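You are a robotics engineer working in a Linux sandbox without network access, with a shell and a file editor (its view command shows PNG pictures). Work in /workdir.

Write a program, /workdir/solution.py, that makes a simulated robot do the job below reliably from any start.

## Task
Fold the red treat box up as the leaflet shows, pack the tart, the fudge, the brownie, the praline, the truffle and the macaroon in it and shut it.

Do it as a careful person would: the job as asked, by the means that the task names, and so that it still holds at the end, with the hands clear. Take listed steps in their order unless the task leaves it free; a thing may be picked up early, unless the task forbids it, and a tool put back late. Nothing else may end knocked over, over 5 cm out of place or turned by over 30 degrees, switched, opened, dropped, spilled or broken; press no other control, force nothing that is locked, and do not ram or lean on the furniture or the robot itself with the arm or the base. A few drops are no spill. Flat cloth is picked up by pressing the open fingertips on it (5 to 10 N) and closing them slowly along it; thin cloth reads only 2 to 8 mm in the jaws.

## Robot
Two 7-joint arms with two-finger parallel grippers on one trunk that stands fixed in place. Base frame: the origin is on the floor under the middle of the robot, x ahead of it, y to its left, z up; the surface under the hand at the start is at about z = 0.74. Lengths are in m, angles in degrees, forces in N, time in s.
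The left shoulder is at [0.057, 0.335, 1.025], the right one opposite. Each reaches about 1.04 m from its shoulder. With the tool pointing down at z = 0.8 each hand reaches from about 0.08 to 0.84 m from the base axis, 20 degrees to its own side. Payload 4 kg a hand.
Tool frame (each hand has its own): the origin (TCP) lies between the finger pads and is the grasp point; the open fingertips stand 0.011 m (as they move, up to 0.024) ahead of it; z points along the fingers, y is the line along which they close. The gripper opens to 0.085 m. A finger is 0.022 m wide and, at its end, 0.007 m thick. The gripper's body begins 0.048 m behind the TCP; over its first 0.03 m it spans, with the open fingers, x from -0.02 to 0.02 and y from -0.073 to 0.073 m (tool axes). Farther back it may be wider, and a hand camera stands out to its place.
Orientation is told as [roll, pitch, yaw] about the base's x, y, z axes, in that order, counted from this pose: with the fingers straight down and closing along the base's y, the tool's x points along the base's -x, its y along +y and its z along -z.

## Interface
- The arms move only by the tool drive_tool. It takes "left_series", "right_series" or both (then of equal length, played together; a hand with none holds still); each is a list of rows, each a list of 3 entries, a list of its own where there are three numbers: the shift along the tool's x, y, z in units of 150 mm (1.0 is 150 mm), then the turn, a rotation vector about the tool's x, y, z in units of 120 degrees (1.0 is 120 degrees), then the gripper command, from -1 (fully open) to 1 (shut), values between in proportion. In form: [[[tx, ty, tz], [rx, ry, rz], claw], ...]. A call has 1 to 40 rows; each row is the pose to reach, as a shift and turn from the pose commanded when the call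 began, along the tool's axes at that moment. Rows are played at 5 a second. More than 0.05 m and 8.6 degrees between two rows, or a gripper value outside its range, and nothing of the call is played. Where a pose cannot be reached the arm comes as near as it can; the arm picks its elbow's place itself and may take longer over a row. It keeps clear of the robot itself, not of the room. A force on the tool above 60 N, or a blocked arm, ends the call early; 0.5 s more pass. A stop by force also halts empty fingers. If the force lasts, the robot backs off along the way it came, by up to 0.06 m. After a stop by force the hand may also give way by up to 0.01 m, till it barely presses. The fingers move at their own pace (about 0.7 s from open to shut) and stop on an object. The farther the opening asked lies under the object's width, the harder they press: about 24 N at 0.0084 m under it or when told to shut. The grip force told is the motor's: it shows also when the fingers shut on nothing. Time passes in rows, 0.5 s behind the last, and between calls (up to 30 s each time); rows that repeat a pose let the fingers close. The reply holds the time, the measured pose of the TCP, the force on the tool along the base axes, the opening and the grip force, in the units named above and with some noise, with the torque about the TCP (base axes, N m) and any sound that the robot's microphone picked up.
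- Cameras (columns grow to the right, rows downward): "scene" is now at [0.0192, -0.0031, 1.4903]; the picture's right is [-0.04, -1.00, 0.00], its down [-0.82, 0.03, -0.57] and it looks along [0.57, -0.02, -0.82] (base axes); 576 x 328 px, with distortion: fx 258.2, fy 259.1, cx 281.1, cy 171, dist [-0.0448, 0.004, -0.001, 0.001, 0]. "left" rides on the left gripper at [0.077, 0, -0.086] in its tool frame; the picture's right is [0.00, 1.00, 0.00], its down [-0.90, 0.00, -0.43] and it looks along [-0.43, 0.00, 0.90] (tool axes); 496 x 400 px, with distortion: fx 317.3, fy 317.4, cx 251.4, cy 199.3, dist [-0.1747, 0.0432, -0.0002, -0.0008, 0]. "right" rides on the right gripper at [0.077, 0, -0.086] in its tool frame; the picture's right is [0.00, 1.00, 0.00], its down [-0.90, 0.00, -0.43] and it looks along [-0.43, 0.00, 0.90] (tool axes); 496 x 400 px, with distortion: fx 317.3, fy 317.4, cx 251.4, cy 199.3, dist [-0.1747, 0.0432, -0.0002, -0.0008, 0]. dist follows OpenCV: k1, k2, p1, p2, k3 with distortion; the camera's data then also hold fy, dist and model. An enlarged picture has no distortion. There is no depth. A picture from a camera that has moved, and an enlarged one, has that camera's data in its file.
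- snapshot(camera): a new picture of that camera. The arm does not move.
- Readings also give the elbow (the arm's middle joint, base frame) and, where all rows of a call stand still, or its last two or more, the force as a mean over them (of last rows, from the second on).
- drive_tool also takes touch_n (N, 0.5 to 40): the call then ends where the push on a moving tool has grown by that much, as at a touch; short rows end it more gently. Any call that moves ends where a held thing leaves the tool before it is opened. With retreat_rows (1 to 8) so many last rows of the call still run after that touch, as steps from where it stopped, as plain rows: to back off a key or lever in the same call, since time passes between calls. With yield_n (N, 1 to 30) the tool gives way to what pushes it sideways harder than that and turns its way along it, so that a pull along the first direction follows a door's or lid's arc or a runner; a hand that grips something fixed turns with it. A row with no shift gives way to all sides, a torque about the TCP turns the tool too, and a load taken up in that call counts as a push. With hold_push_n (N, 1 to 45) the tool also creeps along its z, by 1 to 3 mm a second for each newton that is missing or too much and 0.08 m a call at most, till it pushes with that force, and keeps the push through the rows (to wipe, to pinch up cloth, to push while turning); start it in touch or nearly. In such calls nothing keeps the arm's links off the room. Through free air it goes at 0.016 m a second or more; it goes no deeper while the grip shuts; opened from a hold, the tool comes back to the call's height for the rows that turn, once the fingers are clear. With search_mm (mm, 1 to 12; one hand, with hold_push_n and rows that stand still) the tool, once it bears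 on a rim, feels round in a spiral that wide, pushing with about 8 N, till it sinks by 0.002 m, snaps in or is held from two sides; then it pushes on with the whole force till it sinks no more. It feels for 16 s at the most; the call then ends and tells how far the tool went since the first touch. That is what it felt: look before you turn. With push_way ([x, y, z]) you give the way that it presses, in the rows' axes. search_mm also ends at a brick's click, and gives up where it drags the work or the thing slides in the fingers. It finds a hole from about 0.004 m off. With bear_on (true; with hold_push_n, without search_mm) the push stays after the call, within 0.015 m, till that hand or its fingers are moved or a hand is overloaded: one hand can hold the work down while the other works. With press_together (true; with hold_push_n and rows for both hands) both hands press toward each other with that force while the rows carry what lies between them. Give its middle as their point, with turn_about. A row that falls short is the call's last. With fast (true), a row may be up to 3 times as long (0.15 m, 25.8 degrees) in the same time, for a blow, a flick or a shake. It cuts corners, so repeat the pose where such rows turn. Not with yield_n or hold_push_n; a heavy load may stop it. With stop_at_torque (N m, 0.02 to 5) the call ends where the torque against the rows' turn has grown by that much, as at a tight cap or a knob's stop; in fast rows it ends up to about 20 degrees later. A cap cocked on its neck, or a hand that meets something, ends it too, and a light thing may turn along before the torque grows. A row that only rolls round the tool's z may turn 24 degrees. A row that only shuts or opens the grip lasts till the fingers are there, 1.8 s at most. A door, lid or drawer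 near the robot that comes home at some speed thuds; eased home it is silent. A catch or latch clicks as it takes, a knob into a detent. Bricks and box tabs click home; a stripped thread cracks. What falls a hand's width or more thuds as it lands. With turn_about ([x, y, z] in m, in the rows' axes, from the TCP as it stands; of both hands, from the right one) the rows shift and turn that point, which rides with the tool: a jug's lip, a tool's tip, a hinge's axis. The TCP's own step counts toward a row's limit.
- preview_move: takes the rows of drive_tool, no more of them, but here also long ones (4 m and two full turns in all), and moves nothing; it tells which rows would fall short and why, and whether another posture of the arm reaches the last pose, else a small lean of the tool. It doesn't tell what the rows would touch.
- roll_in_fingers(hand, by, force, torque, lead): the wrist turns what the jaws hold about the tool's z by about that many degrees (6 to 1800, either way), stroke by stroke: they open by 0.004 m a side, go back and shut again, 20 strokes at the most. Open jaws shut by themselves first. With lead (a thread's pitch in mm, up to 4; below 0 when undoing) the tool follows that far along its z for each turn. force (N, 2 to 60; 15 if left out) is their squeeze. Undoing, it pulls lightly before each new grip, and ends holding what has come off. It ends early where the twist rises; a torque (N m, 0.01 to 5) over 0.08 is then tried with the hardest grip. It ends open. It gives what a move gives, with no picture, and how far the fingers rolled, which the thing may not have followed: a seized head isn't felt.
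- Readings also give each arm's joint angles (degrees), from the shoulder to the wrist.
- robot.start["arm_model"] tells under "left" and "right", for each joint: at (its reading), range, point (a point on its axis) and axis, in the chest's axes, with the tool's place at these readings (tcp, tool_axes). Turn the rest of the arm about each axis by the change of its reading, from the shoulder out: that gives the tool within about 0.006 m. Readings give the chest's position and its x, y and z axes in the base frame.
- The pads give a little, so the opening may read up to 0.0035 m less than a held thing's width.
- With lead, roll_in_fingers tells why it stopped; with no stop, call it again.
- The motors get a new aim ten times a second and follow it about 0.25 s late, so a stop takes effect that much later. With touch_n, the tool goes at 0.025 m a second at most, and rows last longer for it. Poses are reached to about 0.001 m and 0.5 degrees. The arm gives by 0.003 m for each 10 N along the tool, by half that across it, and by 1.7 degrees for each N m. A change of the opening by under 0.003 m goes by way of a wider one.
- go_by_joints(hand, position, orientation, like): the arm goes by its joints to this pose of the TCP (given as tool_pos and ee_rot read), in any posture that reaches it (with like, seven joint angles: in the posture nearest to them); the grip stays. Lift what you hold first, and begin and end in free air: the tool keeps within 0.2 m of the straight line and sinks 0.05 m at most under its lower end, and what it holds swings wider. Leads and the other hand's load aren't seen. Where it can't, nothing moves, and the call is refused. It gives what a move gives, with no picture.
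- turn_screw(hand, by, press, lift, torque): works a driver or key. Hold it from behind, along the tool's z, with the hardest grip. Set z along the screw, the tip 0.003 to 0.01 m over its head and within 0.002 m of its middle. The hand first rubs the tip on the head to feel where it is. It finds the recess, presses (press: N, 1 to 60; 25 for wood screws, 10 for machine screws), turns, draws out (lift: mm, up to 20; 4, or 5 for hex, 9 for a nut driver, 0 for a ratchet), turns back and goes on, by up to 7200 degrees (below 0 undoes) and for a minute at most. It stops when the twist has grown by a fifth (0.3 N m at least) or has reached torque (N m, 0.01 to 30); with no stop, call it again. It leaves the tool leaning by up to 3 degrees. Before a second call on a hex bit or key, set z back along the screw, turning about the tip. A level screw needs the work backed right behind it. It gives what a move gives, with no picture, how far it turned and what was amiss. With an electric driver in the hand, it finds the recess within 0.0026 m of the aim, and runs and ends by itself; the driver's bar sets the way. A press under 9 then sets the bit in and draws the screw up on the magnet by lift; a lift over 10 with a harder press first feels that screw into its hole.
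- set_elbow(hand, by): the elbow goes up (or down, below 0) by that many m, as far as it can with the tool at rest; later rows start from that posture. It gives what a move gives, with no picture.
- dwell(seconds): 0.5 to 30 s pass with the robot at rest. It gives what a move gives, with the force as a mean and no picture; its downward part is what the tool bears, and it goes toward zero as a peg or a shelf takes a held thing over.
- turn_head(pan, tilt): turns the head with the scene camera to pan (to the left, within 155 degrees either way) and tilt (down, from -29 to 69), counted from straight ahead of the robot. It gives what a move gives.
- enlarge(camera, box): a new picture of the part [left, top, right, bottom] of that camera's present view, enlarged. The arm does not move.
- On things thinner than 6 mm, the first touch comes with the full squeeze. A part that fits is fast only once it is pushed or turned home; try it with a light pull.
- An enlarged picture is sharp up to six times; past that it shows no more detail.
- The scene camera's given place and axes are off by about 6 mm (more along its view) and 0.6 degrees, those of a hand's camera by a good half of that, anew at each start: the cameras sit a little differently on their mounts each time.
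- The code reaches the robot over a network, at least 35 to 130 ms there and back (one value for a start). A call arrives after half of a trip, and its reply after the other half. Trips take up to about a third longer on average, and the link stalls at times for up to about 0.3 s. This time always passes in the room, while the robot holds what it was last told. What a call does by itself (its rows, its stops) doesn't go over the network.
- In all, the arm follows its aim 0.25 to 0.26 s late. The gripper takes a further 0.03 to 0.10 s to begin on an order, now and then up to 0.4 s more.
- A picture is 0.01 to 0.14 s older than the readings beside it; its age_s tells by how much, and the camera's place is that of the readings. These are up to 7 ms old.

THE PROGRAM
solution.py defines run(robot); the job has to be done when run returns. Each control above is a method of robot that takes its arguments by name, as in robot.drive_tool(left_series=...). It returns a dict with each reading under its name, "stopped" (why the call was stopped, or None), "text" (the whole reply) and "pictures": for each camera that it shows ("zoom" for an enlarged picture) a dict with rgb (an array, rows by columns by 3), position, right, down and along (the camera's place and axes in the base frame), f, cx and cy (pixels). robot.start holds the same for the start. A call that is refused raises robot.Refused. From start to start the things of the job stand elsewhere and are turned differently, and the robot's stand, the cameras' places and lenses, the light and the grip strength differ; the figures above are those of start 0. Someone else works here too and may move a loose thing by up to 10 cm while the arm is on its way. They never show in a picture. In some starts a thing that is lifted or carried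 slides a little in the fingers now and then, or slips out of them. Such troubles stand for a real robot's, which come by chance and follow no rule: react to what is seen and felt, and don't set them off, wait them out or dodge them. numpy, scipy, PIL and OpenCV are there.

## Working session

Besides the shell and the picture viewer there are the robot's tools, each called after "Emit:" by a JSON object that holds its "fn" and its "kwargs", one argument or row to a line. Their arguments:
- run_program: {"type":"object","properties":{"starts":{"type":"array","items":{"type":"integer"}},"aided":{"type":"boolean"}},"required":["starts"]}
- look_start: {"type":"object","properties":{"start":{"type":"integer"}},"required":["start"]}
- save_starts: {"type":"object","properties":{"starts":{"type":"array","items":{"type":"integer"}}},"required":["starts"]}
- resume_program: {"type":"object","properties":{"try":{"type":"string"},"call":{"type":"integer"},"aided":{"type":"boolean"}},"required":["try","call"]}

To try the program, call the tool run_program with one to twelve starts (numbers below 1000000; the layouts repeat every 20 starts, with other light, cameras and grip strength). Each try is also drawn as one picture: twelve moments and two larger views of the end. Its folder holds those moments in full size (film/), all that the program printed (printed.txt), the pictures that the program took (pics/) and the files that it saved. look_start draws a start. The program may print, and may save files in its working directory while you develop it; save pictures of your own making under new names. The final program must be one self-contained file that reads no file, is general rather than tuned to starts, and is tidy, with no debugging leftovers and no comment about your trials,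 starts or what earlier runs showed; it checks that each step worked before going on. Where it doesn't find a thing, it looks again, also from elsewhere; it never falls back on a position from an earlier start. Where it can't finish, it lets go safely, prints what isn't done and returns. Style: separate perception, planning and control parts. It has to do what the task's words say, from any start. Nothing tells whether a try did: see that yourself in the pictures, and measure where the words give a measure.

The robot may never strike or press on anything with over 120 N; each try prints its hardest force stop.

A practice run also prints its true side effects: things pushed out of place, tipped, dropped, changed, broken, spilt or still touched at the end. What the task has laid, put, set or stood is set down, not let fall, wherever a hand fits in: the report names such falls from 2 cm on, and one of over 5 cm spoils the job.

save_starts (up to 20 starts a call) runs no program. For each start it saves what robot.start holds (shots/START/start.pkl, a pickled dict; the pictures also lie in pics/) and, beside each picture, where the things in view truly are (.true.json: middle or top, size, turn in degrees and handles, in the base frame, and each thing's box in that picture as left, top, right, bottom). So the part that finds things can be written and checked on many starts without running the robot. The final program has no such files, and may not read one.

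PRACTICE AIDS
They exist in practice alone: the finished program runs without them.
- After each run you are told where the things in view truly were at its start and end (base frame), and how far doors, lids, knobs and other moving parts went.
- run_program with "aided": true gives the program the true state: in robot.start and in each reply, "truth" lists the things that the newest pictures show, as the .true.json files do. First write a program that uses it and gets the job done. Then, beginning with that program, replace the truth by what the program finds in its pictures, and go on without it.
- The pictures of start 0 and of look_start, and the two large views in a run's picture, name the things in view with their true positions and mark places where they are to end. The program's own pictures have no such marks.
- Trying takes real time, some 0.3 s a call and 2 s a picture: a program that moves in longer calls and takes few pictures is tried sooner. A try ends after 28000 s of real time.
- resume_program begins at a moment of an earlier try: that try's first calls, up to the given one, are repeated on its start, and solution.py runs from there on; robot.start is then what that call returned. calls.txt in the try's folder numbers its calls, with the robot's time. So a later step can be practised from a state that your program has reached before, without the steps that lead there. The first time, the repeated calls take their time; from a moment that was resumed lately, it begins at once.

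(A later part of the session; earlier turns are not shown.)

```bash
cd /workdir; for s in 17 7 1; do echo "== $s"; sed -n '/^SV15/,$p' runs/040_start$s/log.txt | cut -c1-230; done
```

```text
== 17
SV15 #115 moved(1,-0,-0.3) err(-1,-0,0.4) fbe=85 ffe=81? fs=85 fw=-0 iw=16/14 nbe=82 nfe=85/82 ns=86 wt=1/4 ag 0.86/291 pics 2 cpu 0.5
  raise_front #116 t179 L(0,123,76)F(-1,2,2) R(0,-55,3)F(-1,-6,32) | fbe=85 ffe=85 fw=69 iw=24 nbe=82 nfe=86 wt=12 box(-1,-0,0)
  roll_inner_wall #117 t181 L(0,83,75)F(-1,2,5) R(0,-55,3)F(-1,-5,31) | fbe=85 ffe=94 fw=91 iw=30 nbe=82 nfe=96 wt=18 box(-1,-0,0)
  roll_inner_wall #118 t182 L(1,88,63)F(-0,1,8)w40 R(0,-55,3)F(-1,-6,33) | fbe=85 ffe=103 fw=92 iw=35 nbe=82 nfe=109 wt=30 box(-1,-0,0)
  roll_inner_wall #119 t183 L(0,87,56)F(-1,1,13)w39 R(0,-55,3)F(-1,-6,32) | fbe=85 ffe=102 fw=92 iw=38 nbe=82 nfe=106 wt=44 box(-1,-0,0)
  roll_inner_wall #120 t185 L(1,83,54)F(-1,-2,18)w36 R(0,-55,3)F(-0,-6,32) | fbe=85 ffe=101 fw=92 iw=51 nbe=82 nfe=104 wt=41 box(-1,-0,0)
  roll_inner_wall #121 t186 L(0,82,51)F(-2,-5,26)w38 R(0,-55,3)F(-1,-6,32) | fbe=85 ffe=96 fw=90 iw=75 nbe=82 nfe=92 wt=30 box(-1,-0,0)
  roll_inner_wall #122 t187 L(1,83,39)F(-2,-7,27)w38 R(0,-54,3)F(0,-5,32) | fbe=85 ffe=89 fw=89 iw=103 nbe=82 nfe=89 wt=40 box(-1,1,0)
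  roll_inner_wall #123 t189 L(-1,81,10)F(-0,-1,3)w57 R(0,-52,3)F(-0,-2,32) | fbe=85 ffe=89 fw=87 iw=96 nbe=82 nfe=89 wt=33 box(-1,3,0) stopped in row 4 (left hand): the held thing left the tool; the commanded pose is now the measu
  roll_inner_wall #124 t190 L(-1,83,11)F(-1,-5,2)w56 R(0,-52,3)F(-1,-2,32) | fbe=85 ffe=89 fw=87 iw=96 nbe=82 nfe=89 wt=33 box(-1,3,0)
  roll_inner_wall #125 t191 L(0,85,14)F(-1,1,3)w53 R(0,-52,3)F(-0,-2,32) | fbe=85 ffe=89 fw=86 iw=93 nbe=82 nfe=89 wt=33 box(-1,3,0) stopped in row 3 (left hand): the held thing left the tool; the commanded pose is now the measure
  roll_inner_wall #126 t192 L(-0,86,17)F(1,-4,3)w52 R(0,-52,3)F(-0,-1,31) | fbe=85 ffe=89 fw=86 iw=93 nbe=82 nfe=89 wt=32 box(-1,3,0)
  roll_inner_wall #127 t193 L(-0,88,20)F(1,-6,4)w50 R(0,-52,3)F(-0,-3,33) | fbe=85 ffe=89 fw=84 iw=90 nbe=82 nfe=89 wt=32 box(-1,3,0)
  roll_inner_wall #128 t194 L(-1,94,22)F(-0,0,6)w48 R(0,-52,3)F(0,-1,32) | fbe=85 ffe=88 fw=79 iw=85 nbe=82 nfe=88 wt=30 box(-1,3,0)
  roll_inner_wall #129 t196 L(-1,99,23)F(-1,-2,4)w48 R(0,-52,3)F(-1,-1,32) | fbe=85 ffe=87 fw=74 iw=84 nbe=82 nfe=87 wt=29 box(-1,3,0)
  roll_inner_wall #130 t197 L(4,93,21)F(-1,1,3)w53 R(0,-52,3)F(-0,0,30) | fbe=85 ffe=88 fw=79 iw=86 nbe=82 nfe=88 wt=30 box(-1,3,0) stopped in row 5 (left hand): the held thing left the tool; the commanded pose is now the measured
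  roll_inner_wall #131 t198 L(5,89,15)F(0,1,3)w56 R(0,-52,3)F(0,-1,31) | fbe=85 ffe=89 fw=81 iw=89 nbe=82 nfe=89 wt=33 box(-1,3,0) stopped in row 4 (left hand): the held thing left the tool; the commanded pose is now the measured 
  roll_inner_wall #132 t200 L(5,88,12)F(-1,-1,5)w57 R(0,-52,3)F(-1,-1,31) | fbe=85 ffe=89 fw=82 iw=94 nbe=82 nfe=89 wt=33 box(-1,3,0) stopped in row 3 (left hand): the held thing left the tool; the commanded pose is now the measur
  roll_inner_wall #133 t201 L(5,85,7)F(-1,-0,4)w61 R(0,-52,3)F(0,-1,31) | fbe=85 ffe=89 fw=85 iw=100 nbe=82 nfe=89 wt=35 box(-1,3,0) stopped in row 4 (left hand): the held thing left the tool; the commanded pose is now the measure
  press #134 t202 L(5,85,8)F(-2,-0,2)w60 R(0,-52,3)F(-0,-2,33) | fbe=85 ffe=89 fw=85 iw=100 nbe=82 nfe=89 wt=35 box(-1,3,0)
  press #135 t204 L(5,84,10)F(-3,-1,3)w59 R(0,-52,3)F(-1,-2,32) | fbe=85 ffe=89 fw=85 iw=99 nbe=82 nfe=89 wt=35 box(-1,3,0)
  press #136 t205 L(4,84,12)F(-0,0,2)w58 R(0,-52,3)F(-0,-2,33) | fbe=85 ffe=89 fw=85 iw=100 nbe=82 nfe=89 wt=35 box(-1,3,0)
  press #137 t206 L(4,83,12)F(-1,1,3)w57 R(0,-52,3)F(-1,-2,32) | fbe=85 ffe=89 fw=86 iw=102 nbe=82 nfe=89 wt=35 box(-1,3,0)
FAIL Failure("the inner wall's tabs do not click home") fold_front:1071 <- dev_run:1228 J 60,49,10,92,24,26,-75 -28,50,-38,109,18,28,-15
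== 7
SV15 #115 moved(1,-0,-0.2) err(0,1,0.3) fbe=83 ffe=81? fs=85 fw=1 iw=14/11 nbe=84 nfe=83? ns=84 wt=-0/4 ag 0.91/290 pics 2 cpu 0.6
  raise_front #116 t172 L(-0,124,75)F(-0,2,2) R(1,-57,3)F(1,-6,32) | fbe=83 ffe=85 fw=69 iw=23 nbe=84 nfe=85 wt=14 box(0,1,0)
  roll_inner_wall #117 t174 L(1,83,73)F(0,2,6) R(1,-57,3)F(1,-7,31) | fbe=83 ffe=104 fw=92 iw=27 nbe=84 nfe=101 wt=20 box(0,1,0)
  roll_inner_wall #118 t175 L(1,88,60)F(0,1,6)w38 R(1,-57,3)F(2,-6,32) | fbe=83 ffe=118 fw=94 iw=27 nbe=84 nfe=113 wt=38 box(0,1,0)
  roll_inner_wall #119 t176 L(2,86,57)F(2,-0,10)w39 R(1,-57,3)F(1,-6,32) | fbe=83 ffe=106 fw=93 iw=29 nbe=84 nfe=105 wt=45 box(-1,1,0)
  roll_inner_wall #120 t177 L(2,82,56)F(1,-3,21)w35 R(1,-57,3)F(1,-6,32) | fbe=83 ffe=102 fw=92 iw=34 nbe=84 nfe=104 wt=45 box(-1,1,0)
  roll_inner_wall #121 t178 L(2,82,54)F(-0,-3,35)w35 R(1,-57,3)F(1,-6,32) | fbe=83 ffe=102 fw=92 iw=52 nbe=84 nfe=103 wt=37 box(-1,1,0)
  roll_inner_wall #122 t179 L(0,93,25)F(4,1,17)w43 R(1,-57,2)F(1,-6,32) | fbe=83 ffe=86 fw=73 iw=76 nbe=84 nfe=86 wt=30 box(-1,1,0)
  roll_inner_wall #123 t181 L(-0,85,20)F(4,8,26)w45 R(1,-57,2)F(1,-5,31) | fbe=83 ffe=111 fw=91 iw=77 nbe=84 nfe=111 wt=30 box(-1,1,0)
  roll_inner_wall #124 t183 L(-0,84,16)F(0,10,35)w47 R(1,-57,2)F(1,-5,32) | fbe=83 ffe=112 fw=91 iw=70 nbe=84 nfe=112 wt=37 box(-1,1,0)
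  roll_inner_wall #125 t184 L(-0,83,15)F(1,3,37)w48 R(1,-57,2)F(1,-6,31) | fbe=83 ffe=112 fw=91 iw=66 nbe=84 nfe=112 wt=41 box(-1,1,0)
  roll_inner_wall #126 t186 L(-0,87,8)F(4,-3,22)w47 R(1,-57,2)F(1,-5,32) | fbe=83 ffe=89 fw=86 iw=86 nbe=84 nfe=90 wt=56 box(-1,1,0)
  roll_inner_wall #127 t187 L(-0,88,8)F(6,-11,16)w47 R(1,-56,2)F(1,-5,33) | fbe=83 ffe=89 fw=86 iw=86 nbe=84 nfe=90 wt=56 box(-1,1,0)
  roll_inner_wall #128 t188 L(-2,89,8)F(6,-14,13)w46 R(0,-55,2)F(0,-3,32) | fbe=83 ffe=89 fw=86 iw=86 nbe=84 nfe=90 wt=55 box(-1,3,0)
  roll_inner_wall #129 t189 L(-3,92,9)F(4,-18,11)w46 R(-0,-53,3)F(-0,1,32) | fbe=83 ffe=89 fw=85 iw=84 nbe=84 nfe=89 wt=55 box(-2,5,0)
  roll_inner_wall #130 t193 L(8,100,27)F(20,-11,24)w48 R(-3,-49,2)F(-3,8,33) | fbe=83 ffe=89 fw=82 iw=66 nbe=84 nfe=89 wt=61 box(-8,9,3)
  roll_inner_wall #131 t194 L(8,101,27)F(18,-10,24)w48 R(-3,-48,2)F(-4,8,33) | fbe=83 ffe=89 fw=82 iw=66 nbe=84 nfe=89 wt=61 box(-8,9,3)
  roll_inner_wall #132 t196 L(8,101,27)F(17,-9,37)w48 R(-3,-48,2)F(-4,7,32) | fbe=83 ffe=89 fw=81 iw=66 nbe=84 nfe=89 wt=61 box(-8,9,3)
  roll_inner_wall #133 t198 L(8,101,27)F(16,-7,43)w48 R(-3,-48,2)F(-4,8,31) | fbe=83 ffe=89 fw=82 iw=65 nbe=84 nfe=89 wt=61 box(-8,9,3)
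  press #134 t199 L(11,96,29)F(-3,1,0)w47 R(-2,-50,2)F(-3,6,32) | fbe=83 ffe=89 fw=86 iw=69 nbe=84 nfe=89 wt=51 box(-7,8,2)
  press #135 t200 L(11,96,30)F(0,2,-2)w45 R(-2,-50,2)F(-3,6,32) | fbe=83 ffe=89 fw=87 iw=69 nbe=84 nfe=89 wt=47 box(-6,8,2)
  press #136 t202 L(12,96,30)F(1,0,3)w45 R(-2,-50,2)F(-3,5,33) | fbe=83 ffe=89 fw=86 iw=70 nbe=84 nfe=89 wt=46 box(-6,8,2)
  press #137 t203 L(12,96,30)F(-1,2,-1)w45 R(-2,-50,2)F(-3,4,32) | fbe=83 ffe=89 fw=86 iw=70 nbe=84 nfe=89 wt=45 box(-6,8,2)
FAIL Failure("the inner wall's tabs do not click home") fold_front:1071 <- dev_run:1228 J 88,47,24,113,66,23,-136 -29,47,-42,128,34,16,-34
== 1
SV15 #130 moved(1,-1,-0.4) err(0,0,0.4) fbe=85 ffe=85? fs=84 fw=1 iw=15 nbe=84 nfe=82? ns=83 wt=-0/3 ag 0.85/296 pics 2 cpu 0.6
  raise_front #131 t203 L(-1,124,76)F(1,1,3) R(-0,-54,3)F(-1,-7,32) | fbe=84 ffe=86 fw=67 iw=28 nbe=85 nfe=84 wt=11 box(0,0,0)
  roll_inner_wall #132 t205 L(1,82,77)F(-2,3,5) R(-0,-54,3)F(1,-5,32) | fbe=84 ffe=105 fw=92 iw=33 nbe=85 nfe=100 wt=16 box(0,0,0)
  roll_inner_wall #133 t206 L(1,88,66)F(1,1,7)w38 R(-0,-54,3)F(-0,-6,32) | fbe=84 ffe=115 fw=94 iw=38 nbe=85 nfe=112 wt=28 box(0,0,0)
  roll_inner_wall #134 t207 L(1,87,60)F(0,1,13)w38 R(-0,-54,3)F(0,-6,33) | fbe=84 ffe=114 fw=94 iw=38 nbe=85 nfe=111 wt=44 box(0,0,0)
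  roll_inner_wall #135 t208 L(1,84,60)F(-1,1,20)w34 R(-0,-54,3)F(-0,-5,31) | fbe=84 ffe=114 fw=94 iw=38 nbe=85 nfe=112 wt=45 box(0,0,0)
  roll_inner_wall #136 t210 L(1,84,61)F(-4,8,8)w26 R(-0,-54,3)F(-0,-6,32) | fbe=84 ffe=113 fw=93 iw=38 nbe=85 nfe=115 wt=47 box(0,0,0) stops so far: 1 stopped in row 2 (left hand): the arm was blocked; the commanded pose is now th
FAIL Failure('stopped in row 2 (left hand): the arm was blocked; the commanded pose is now the measured one') roll_inner_wall:1053 <- fold_front:1070 <- dev_run:1228 J 41,56,-8,66,4,32,-44 -28,52,-22,89,-4,44,15
```

```bash
cd /workdir; ls my; ls runs
```

```text
blank.png
c1.py
cal.pkl
ctl.py
e1.py
e2.py
e3.py
e4.py
e5.py
geo.py
lib.py
m1.png
m2.png
mk.sh
o1.py
p.sh
r1.py
r2.py
r3.py
r4.py
r5.py
r6.py
r7.py
steps.py
t1.py
t2.py
tp.py
tp2.py
tp3.py
v.py
002_start1
003_start17
004_start17
005_start17
006_start17
007_start17
008_start17
009_start17
010_start17
011_start17
012_start17
013_start17
014_start17
015_start17
016_start17
017_start17
018_start17
019_start17
020_start17
021_start17
022_start17
023_start17
024_start17
025_start17
026_start17
027_start17
028_start17
029_start17
030_start17
031_start17
032_start17
033_start17
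034_start17
035_start17
036_start17
037_start17
038_start0
038_start1
038_start16
038_start7
039_start1
039_start16
039_start7
040_start1
040_start12
040_start15
040_start17
040_start7
```

```bash
cd /workdir; cat my/steps.py | cut -c1-260
```

```text
CARD = 0.003
HALF_FINGER = 0.011
def T_of(r): return {t['name'].replace('red treat box ','').replace('red treat ',''):t for t in r['truth']}
SH={'right side':'rs','left side':'ls','right front ear':'rfe','left front ear':'lfe','right back ear':'rbe','left back ear':'lbe','front wall':'fw','wall top':'wt','inner wall':'iw','back wall':'bw','lid':'lid','right lid wing':'rw','left lid wing':'lw','lid 
class Job:
    def __init__(self, robot):
        self.robot, self.hands = robot, Hands(robot)
        self.locate()

    def locate(self, r=None):
        T = T_of(r or self.hands.reply)
        b = T['box']; yaw = (b['yaw']) % 360 - 180
        self.box = Frame([b['centre'][0], b['centre'][1], 0.74], yaw)
        self.box = Frame(self.box.point([0, -0.0015, 0]), yaw)

    def sh(self, tag, r=None):
        r = r or self.hands.reply; T = T_of(r); H = self.hands
        s = ' '.join(f"{SH[k]}={t['now']:.0f}" for k, t in sorted(T.items()) if 'now' in t and abs(t['now']) > 1)
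        b = T.get('box', {})
        f = lambda v, k=1: ','.join(f'{x*k:.0f}' for x in v)
        print(f"{tag} t{H.reply['time']:.0f} L({f(self.box.local(H.measured('left').tip),1000)})F({f(H.force('left')@self.box.axes)})w{H.width('left')*1000:.0f} R({f(self.box.local(H.measured('right').tip),1000)})F({f(H.force('right')@self.box.axes)})w{H.width

    def look(self, tag, at=(0, 0, 0), size=0.36):
        c = self.robot.start['pictures'].get('scene') if False else None
        if not hasattr(self, 'cam'): self.cam = self.robot.snapshot(camera='scene')['pictures']['scene']
        c = self.cam; d = self.box.point(at) - c['position']; z = d @ c['along']
        u, v = c['cx'] + c['f'] * (d @ c['right']) / z, c['cy'] + c['f'] * (d @ c['down']) / z
        w = c['f'] * size / z / 2; h = w * 0.57
        r = self.robot.enlarge(camera='scene', box=[int(u - w * 1.3), int(v - h * 1.3), int(u + w * 1.3), int(min(327, v + h * 1.3))])
        self.sh('LOOK ' + tag, r)

    def lift_clear(self, hand, z=0.09):
        a = self.hands.aim[hand]
        return a.moved(UP * max(0, self.box.origin[2] + z - a.tip[2]))

    def hold(self, hand, spot, yaw, lean, force=36):
        H = self.hands
        low = CARD + 0.004 + 0.011 * sind(np.hypot(*lean))
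        H.move(**{hand: [self.lift_clear(hand), self.box.pose([*spot, 0.09], yaw, lean), self.box.pose([*spot, low], yaw, lean)]})
        H.move(**{hand: [H.aim[hand]] * 5}, push=-UP * force, bear_on=True)
        self.sh('hold'); self.locate()

    def brace(self, hand, side, force=36):
        """Lean the holding hand's force towards `side` (N, box axes)."""
        H = self.hands
        miss = (self.box.way([*side, 0]) + H.force(hand)) * [1, 1, 0]
        try:
            H.move(**{hand: [H.aim[hand].moved(miss * 0.0006)] * 2}, push=-UP * force, bear_on=True)
        except Failure as e:
            print(e); self.sh('blocked')
            H.move(**{hand: [H.aim[hand]] * 8}, push=-UP * force, bear_on=True)
        self.sh('brace'); self.locate()

    def pry(self, hand, hinge, out, length, yaw, push=15, top=40):
        """Raise a flat panel by the friction of a fingertip pressed against its edge."""
        H, box = self.hands, self.box
        hinge, out = vec(*hinge, 0), vec(*out, 0)
        start = hinge + out * (length + HALF_FINGER + 0.006)
        H.move(**{hand: [self.lift_clear(hand), box.pose(start + UP * 0.09, yaw), box.pose(start + UP * 0.005, yaw)]})
        H.move(**{hand: [H.aim[hand].moved(-UP * 0.011)]}, touch_n=2.0)
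        table = H.aim[hand].tip[2]
        self.sh('touch')
        H.move(**{hand: [H.aim[hand].moved(-UP * d) for d in (0.0005, 0.001, 0.001, 0.001, 0.001, 0.001)]}, push=-box.way(out) * push)
        self.sh(f'press {1000*(H.aim[hand].tip[2]-table):.1f}')
        a = H.aim[hand]
        slack = UP * max(0.0, H.force(hand)[2]) * 0.0003
        arc = [a.moved(slack + box.way(out * length * (cosd(t) - 1) + UP * length * sind(t))) for t in np.linspace(0, top, 7)]
        H.move(**{hand: arc}, push=-box.way(out * cosd(top / 3) + UP * sind(top / 3)) * push)
        self.sh('arc')
        self.locate()

    def fold_point(self, hinge, out, length, t):
        r = length - 0.013
        x, z = (length * cosd(t), max(0.001, length * sind(t) - 0.013)) if t < 90 else (r * cosd(t), r * sind(t))
        return hinge + out * (x + HALF_FINGER + CARD / 2 * sind(t)) + UP * (z - CARD / 2 * min(0, cosd(t)))

    def crease(self, hand, hinge, out, length, yaw, last, first=15, probe=(), dwell=0):
        H, box = self.hands, self.box
        hinge, out = vec(*hinge, CARD / 2), vec(*out, 0)
        clear = length + HALF_FINGER + 0.004
        a = box.local(H.aim[hand].tip)
        back = a + out * (clear + 0.004 - (a - hinge) @ out)
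        way = [box.pose((a + back) / 2, yaw), box.pose(back, yaw), box.pose(back, yaw), box.pose(hinge + out * (clear + 0.004) + UP * 0.012, yaw), box.pose(hinge + out * clear + UP * 0.001, yaw)]
        H.move(**{hand: way[:-1]}); H.move(**{hand: way[-1:]}); self.sh('under')
        way = [box.pose(self.fold_point(hinge, out, length, t), yaw) for t in np.linspace(first, last, 10)]
        H.move(**{hand: way}); self.sh('over')
        for t in probe:
            H.move(**{hand: [box.pose(self.fold_point(hinge, out, length, t), yaw)] * 3}); self.sh(f'over {t}')
            if np.linalg.norm(H.force(hand)) > 28: break
        if dwell: H.reply = self.robot.dwell(seconds=dwell); self.sh('dwell')
        H.move(**{hand: way[-1:-5:-1] + [box.pose(hinge + out * 0.035 + UP * 0.05, yaw), box.pose(hinge + out * 0.04 + UP * 0.075, yaw)]}); self.sh('back')
        self.locate()

    def ear(self, hand, sx, sy, yaw, lean=(0, 0), last=165, dwell=0, low=0.008, tilt=10):
        H, box = self.hands, self.box
        def at(t, z=low, r=0.042):
            normal = vec(sx * cosd(t), sy * sind(t), 0)
            p = vec(sx * (0.093 - r * sind(t)), sy * (0.094 + r * cosd(t)), z)
            thick = 0.0015 + 0.011 * abs(cosd(t)) + 0.0075 * abs(sind(t))
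            return box.pose(p + thick * normal + UP * 0.006 * sind(max(t, 0)), yaw, vec(*lean) + tilt * normal[:2])
        H.move(**{hand: [self.lift_clear(hand), at(-30, 0.09), at(-30)]}); 
        H.move(**{hand: [at(t) for t in np.linspace(-30, 50, 5)[1:]]}); self.sh(f'ear50')
        H.move(**{hand: [at(t) for t in np.linspace(50, last, 7)[1:]]}); self.sh(f'ear')
        if dwell: H.reply = self.robot.dwell(seconds=dwell); self.sh('dwell')
        H.move(**{hand: [at(t) for t in (140, 110, 80, 50)] + [at(50, 0.09)]}); self.sh('ear back')
        self.locate()

    def joints(self):
        r = self.hands.reply
        print('   J', r['left_joint angles'], r['left_elbow'], r['right_joint angles'], r['right_elbow'])

    def let_go(self, hand, z=0.10):
        H = self.hands
        H.move(**{hand: [H.aim[hand].moved(UP * 0.03), self.lift_clear(hand, z)]}, slack=0.06); H.aim[hand] = Pose(H.measured(hand).tip, H.aim[hand].axes, H.aim[hand].opening); self.sh('let go'); self.locate()

    def pry_front(self, hand, yaw, push=9, top=48):
        H, box = self.hands, self.box
        length = 0.060
        start = vec(0, 0.211 + 0.011 + 0.006, 0); out = vec(0, 1, 0)
        H.move(**{hand: [self.lift_clear(hand), box.pose(start + UP * 0.09, yaw), box.pose(start + UP * 0.005, yaw)]})
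        H.move(**{hand: [H.aim[hand].moved(-UP * 0.011)]}, touch_n=2.0); self.sh('touch')
        H.move(**{hand: [H.aim[hand].moved(-UP * d) for d in (0.0005, 0.001, 0.001, 0.001, 0.001, 0.001)]}, push=-box.way(out) * push); self.sh('press')
        a = H.aim[hand]
        arc = [a.moved(box.way(out * length * (cosd(t) - 1) + UP * length * sind(t))) for t in np.linspace(0, top, 7)]
        H.move(**{hand: arc}, push=-box.way(out * cosd(15) + UP * sind(15)) * push); self.sh('arc')
        self.locate(); box = self.box
        a = box.local(H.aim[hand].tip)
        H.move(**{hand: [box.pose([0, a[1] + (0.236 - a[1]) * k, a[2] - d], yaw) for k, d in ((0.33, 0.003), (0.66, 0.006), (1, 0.009), (1, 0.009))]}, slack=0.03)
        H.move(**{hand: [box.pose([0, 0.232, 0.02], yaw), box.pose([0, 0.226, 0.003], yaw)]}); self.sh('under')
        T = T_of(H.reply)
        return sum(T[k]['now'] * w for k, w in (('front wall', 2), ('wall top', 1), ('inner wall', 1)) if k in T) > 10 or not 'front wall' in T

    def upright(self, hand, sx, y, yaw, lean=(0, 0)):
        H, box = self.hands, self.box
        at = lambda x, z: box.pose([sx * x, y, z], yaw, lean)
        H.move(**{hand: [self.lift_clear(hand), at(0.125, 0.09), at(0.125, 0.035), at(0.108, 0.035), at(0.1015, 0.035), at(0.1015, 0.035)]}); self.sh('upright')
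        H.move(**{hand: [at(0.108, 0.035), at(0.12, 0.035), at(0.12, 0.09)]}); self.sh('upright off')

    def raise_front(self, hand, yaw):
        H, box = self.hands, self.box
        def at(t, spin=90, radius=0.108, lag=0.018):
            return box.pose([0, 0.0965 + radius * cosd(t) + 0.012 + (90 - spin) * 0.00006, max(0.003, 0.112 * sind(t) - lag)], yaw + spin)
        H.move(**{hand: [at(t) for t in (11, 15, 20, 26, 32, 40, 48, 56)]}); self.sh('up')
        H.move(**{hand: [at(64, 65, lag=0.022), at(72, 40, lag=0.027), at(79, 15, lag=0.032), at(84, 0, lag=0.036)]}); self.sh('up')

    def roll(self, hand, yaw, r=0.026):
        H, box = self.hands, self.box
        def jaws(inner, outer, z, lean):
            w = max(0.0, outer - inner) / cosd(lean)
            return box.pose([0, (inner + outer) / 2, z - w / 2 * sind(lean)], yaw, (0, lean), opening=w)
        over = []
        for t in np.linspace(10, 55, 4):
            y = 0.0965 - r * sind(t) + 0.009
            over.append(jaws(y, y, 0.057 + r * cosd(t) + 0.0015 - 0.0025, 20))
        H.move(**{hand: over}); self.sh('over')
        H.move(**{hand: [jaws(0.080, 0.094, 0.071, 20), jaws(0.076, 0.109, 0.070, 20), jaws(0.074, 0.109, 0.067, 20)]}); self.sh('open')
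        H.move(**{hand: [jaws(0.073, 0.107, z, 20) for z in (0.063, 0.059)]}); self.sh('flat')
        for i, o, z, l in ((0.073, 0.103, 0.055, 20), (0.073, 0.102, 0.049, 18), (0.073, 0.101, 0.041, 14)):
            H.move(**{hand: [jaws(i, o, z + 0.002, l), jaws(i, o, z, l)]}, slack=0.025); self.sh('down')
        H.move(**{hand: [jaws(0.071, 0.100, 0.033, 9), jaws(0.068, 0.100, 0.025, 4), jaws(0.066, 0.100, 0.019, 0), jaws(0.066, 0.100, 0.016, 0)]}, slack=0.025); self.sh('low')
        H.move(**{hand: [jaws(0.070, 0.0995, 0.011, 0), jaws(0.074, 0.0995, 0.011, 0)]}, slack=0.025); self.sh('low')
        H.move(**{hand: [jaws(0.080, 0.099, 0.011, 0)] + [jaws(0.091, 0.091, 0.012, 0)] * 4}, slack=0.025); self.sh('pinch')
        for k in range(4):
            if H.width(hand) < 0.012: break
            H.move(**{hand: [H.aim[hand].moved(box.way([0, 0.004, 0.002])).opened(0.0)] * 3}, slack=0.025); self.sh('pull')
        print('grip', H.reply[hand + '_grip_force'])
        for f in (20, 30, 40):
            H.move(**{hand: [H.aim[hand].opened(0.0)] * 6}, push=-UP * f); self.sh('seat')
            print(H.reply[hand + '_grip_force'], [k for k in H.reply if not k.startswith(('left','right'))])
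            if T_of(H.reply).get('wall top', {}).get('now', 0) > 84: break
        self.look('pinch', (0, 0.09, 0.03), 0.22)
        H.move(**{hand: [H.aim[hand].moved(UP * 0.015), H.aim[hand].moved(UP * 0.025)]}, slack=0.05); self.sh('eased')
        H.move(**{hand: [H.aim[hand].opened(0.03).moved(UP * 0.01)] * 3}, slack=0.04); self.sh('released')

    def unload(self, hand, rest=1.0):
        H = self.hands
        for _ in range(4):
            f = H.force(hand)
            if np.linalg.norm(f) < 3: break
            H.move(**{hand: [H.aim[hand].moved(f * 0.0006)] * 2}, slack=0.05)
        self.sh('unload')

    def lift_lid(self, hand, top=60):
        H, box = self.hands, self.box
        def at(phi, opening, grip=0.025):
            back = vec(0, -cosd(phi), sind(phi)); flap = vec(0, -cosd(phi + 82), sind(phi + 82))
            return box.pose(vec(0, -0.0965, 0.0015) + back * 0.2385 + flap * (0.047 - grip), 180, (0, phi * 0.85 - 8), opening)
        H.move(**{hand: [self.lift_clear(hand), at(0, 0.04, -0.04), at(0, 0.04)]}); self.sh('astride')
        H.move(**{hand: [at(0, 0.0)] * 3}); self.sh('pinch')
        H.move(**{hand: [at(p, 0.0) for p in np.linspace(0, top, 7)[1:]]}); self.sh('lifted'); self.joints()
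        H.reply = self.robot.dwell(seconds=3); self.sh('dwell')
        H.move(**{hand: [at(p, 0.0) for p in np.linspace(top, top / 2, 4)[1:]]}); self.sh('lowered')
        H.move(**{hand: [at(top / 2, 0.04)] * 3 + [at(top / 2, 0.04, -0.02)]}); self.sh('off')

    def lid_pose(self, phi, rho, lean=-35):
        """Fingertip on the lid's outer face; phi: 0 flat open, 90 upright, 180 shut; rho from the lid's hinge."""
        wall = min(phi, 90)
        hinge = vec(0, -0.0965 - 0.0555 * cosd(wall), 0.0015 + 0.0555 * sind(wall))
        along, normal = vec(0, -cosd(phi), sind(phi)), vec(0, -sind(phi), -cosd(phi))
        axes = self.box.tool(90, (0, lean))
        thick = 0.011 * abs(self.box.way(normal) @ axes[:, 0]) + 0.0015
        return Pose(self.box.point(hinge + along * rho + normal * thick), axes)
```

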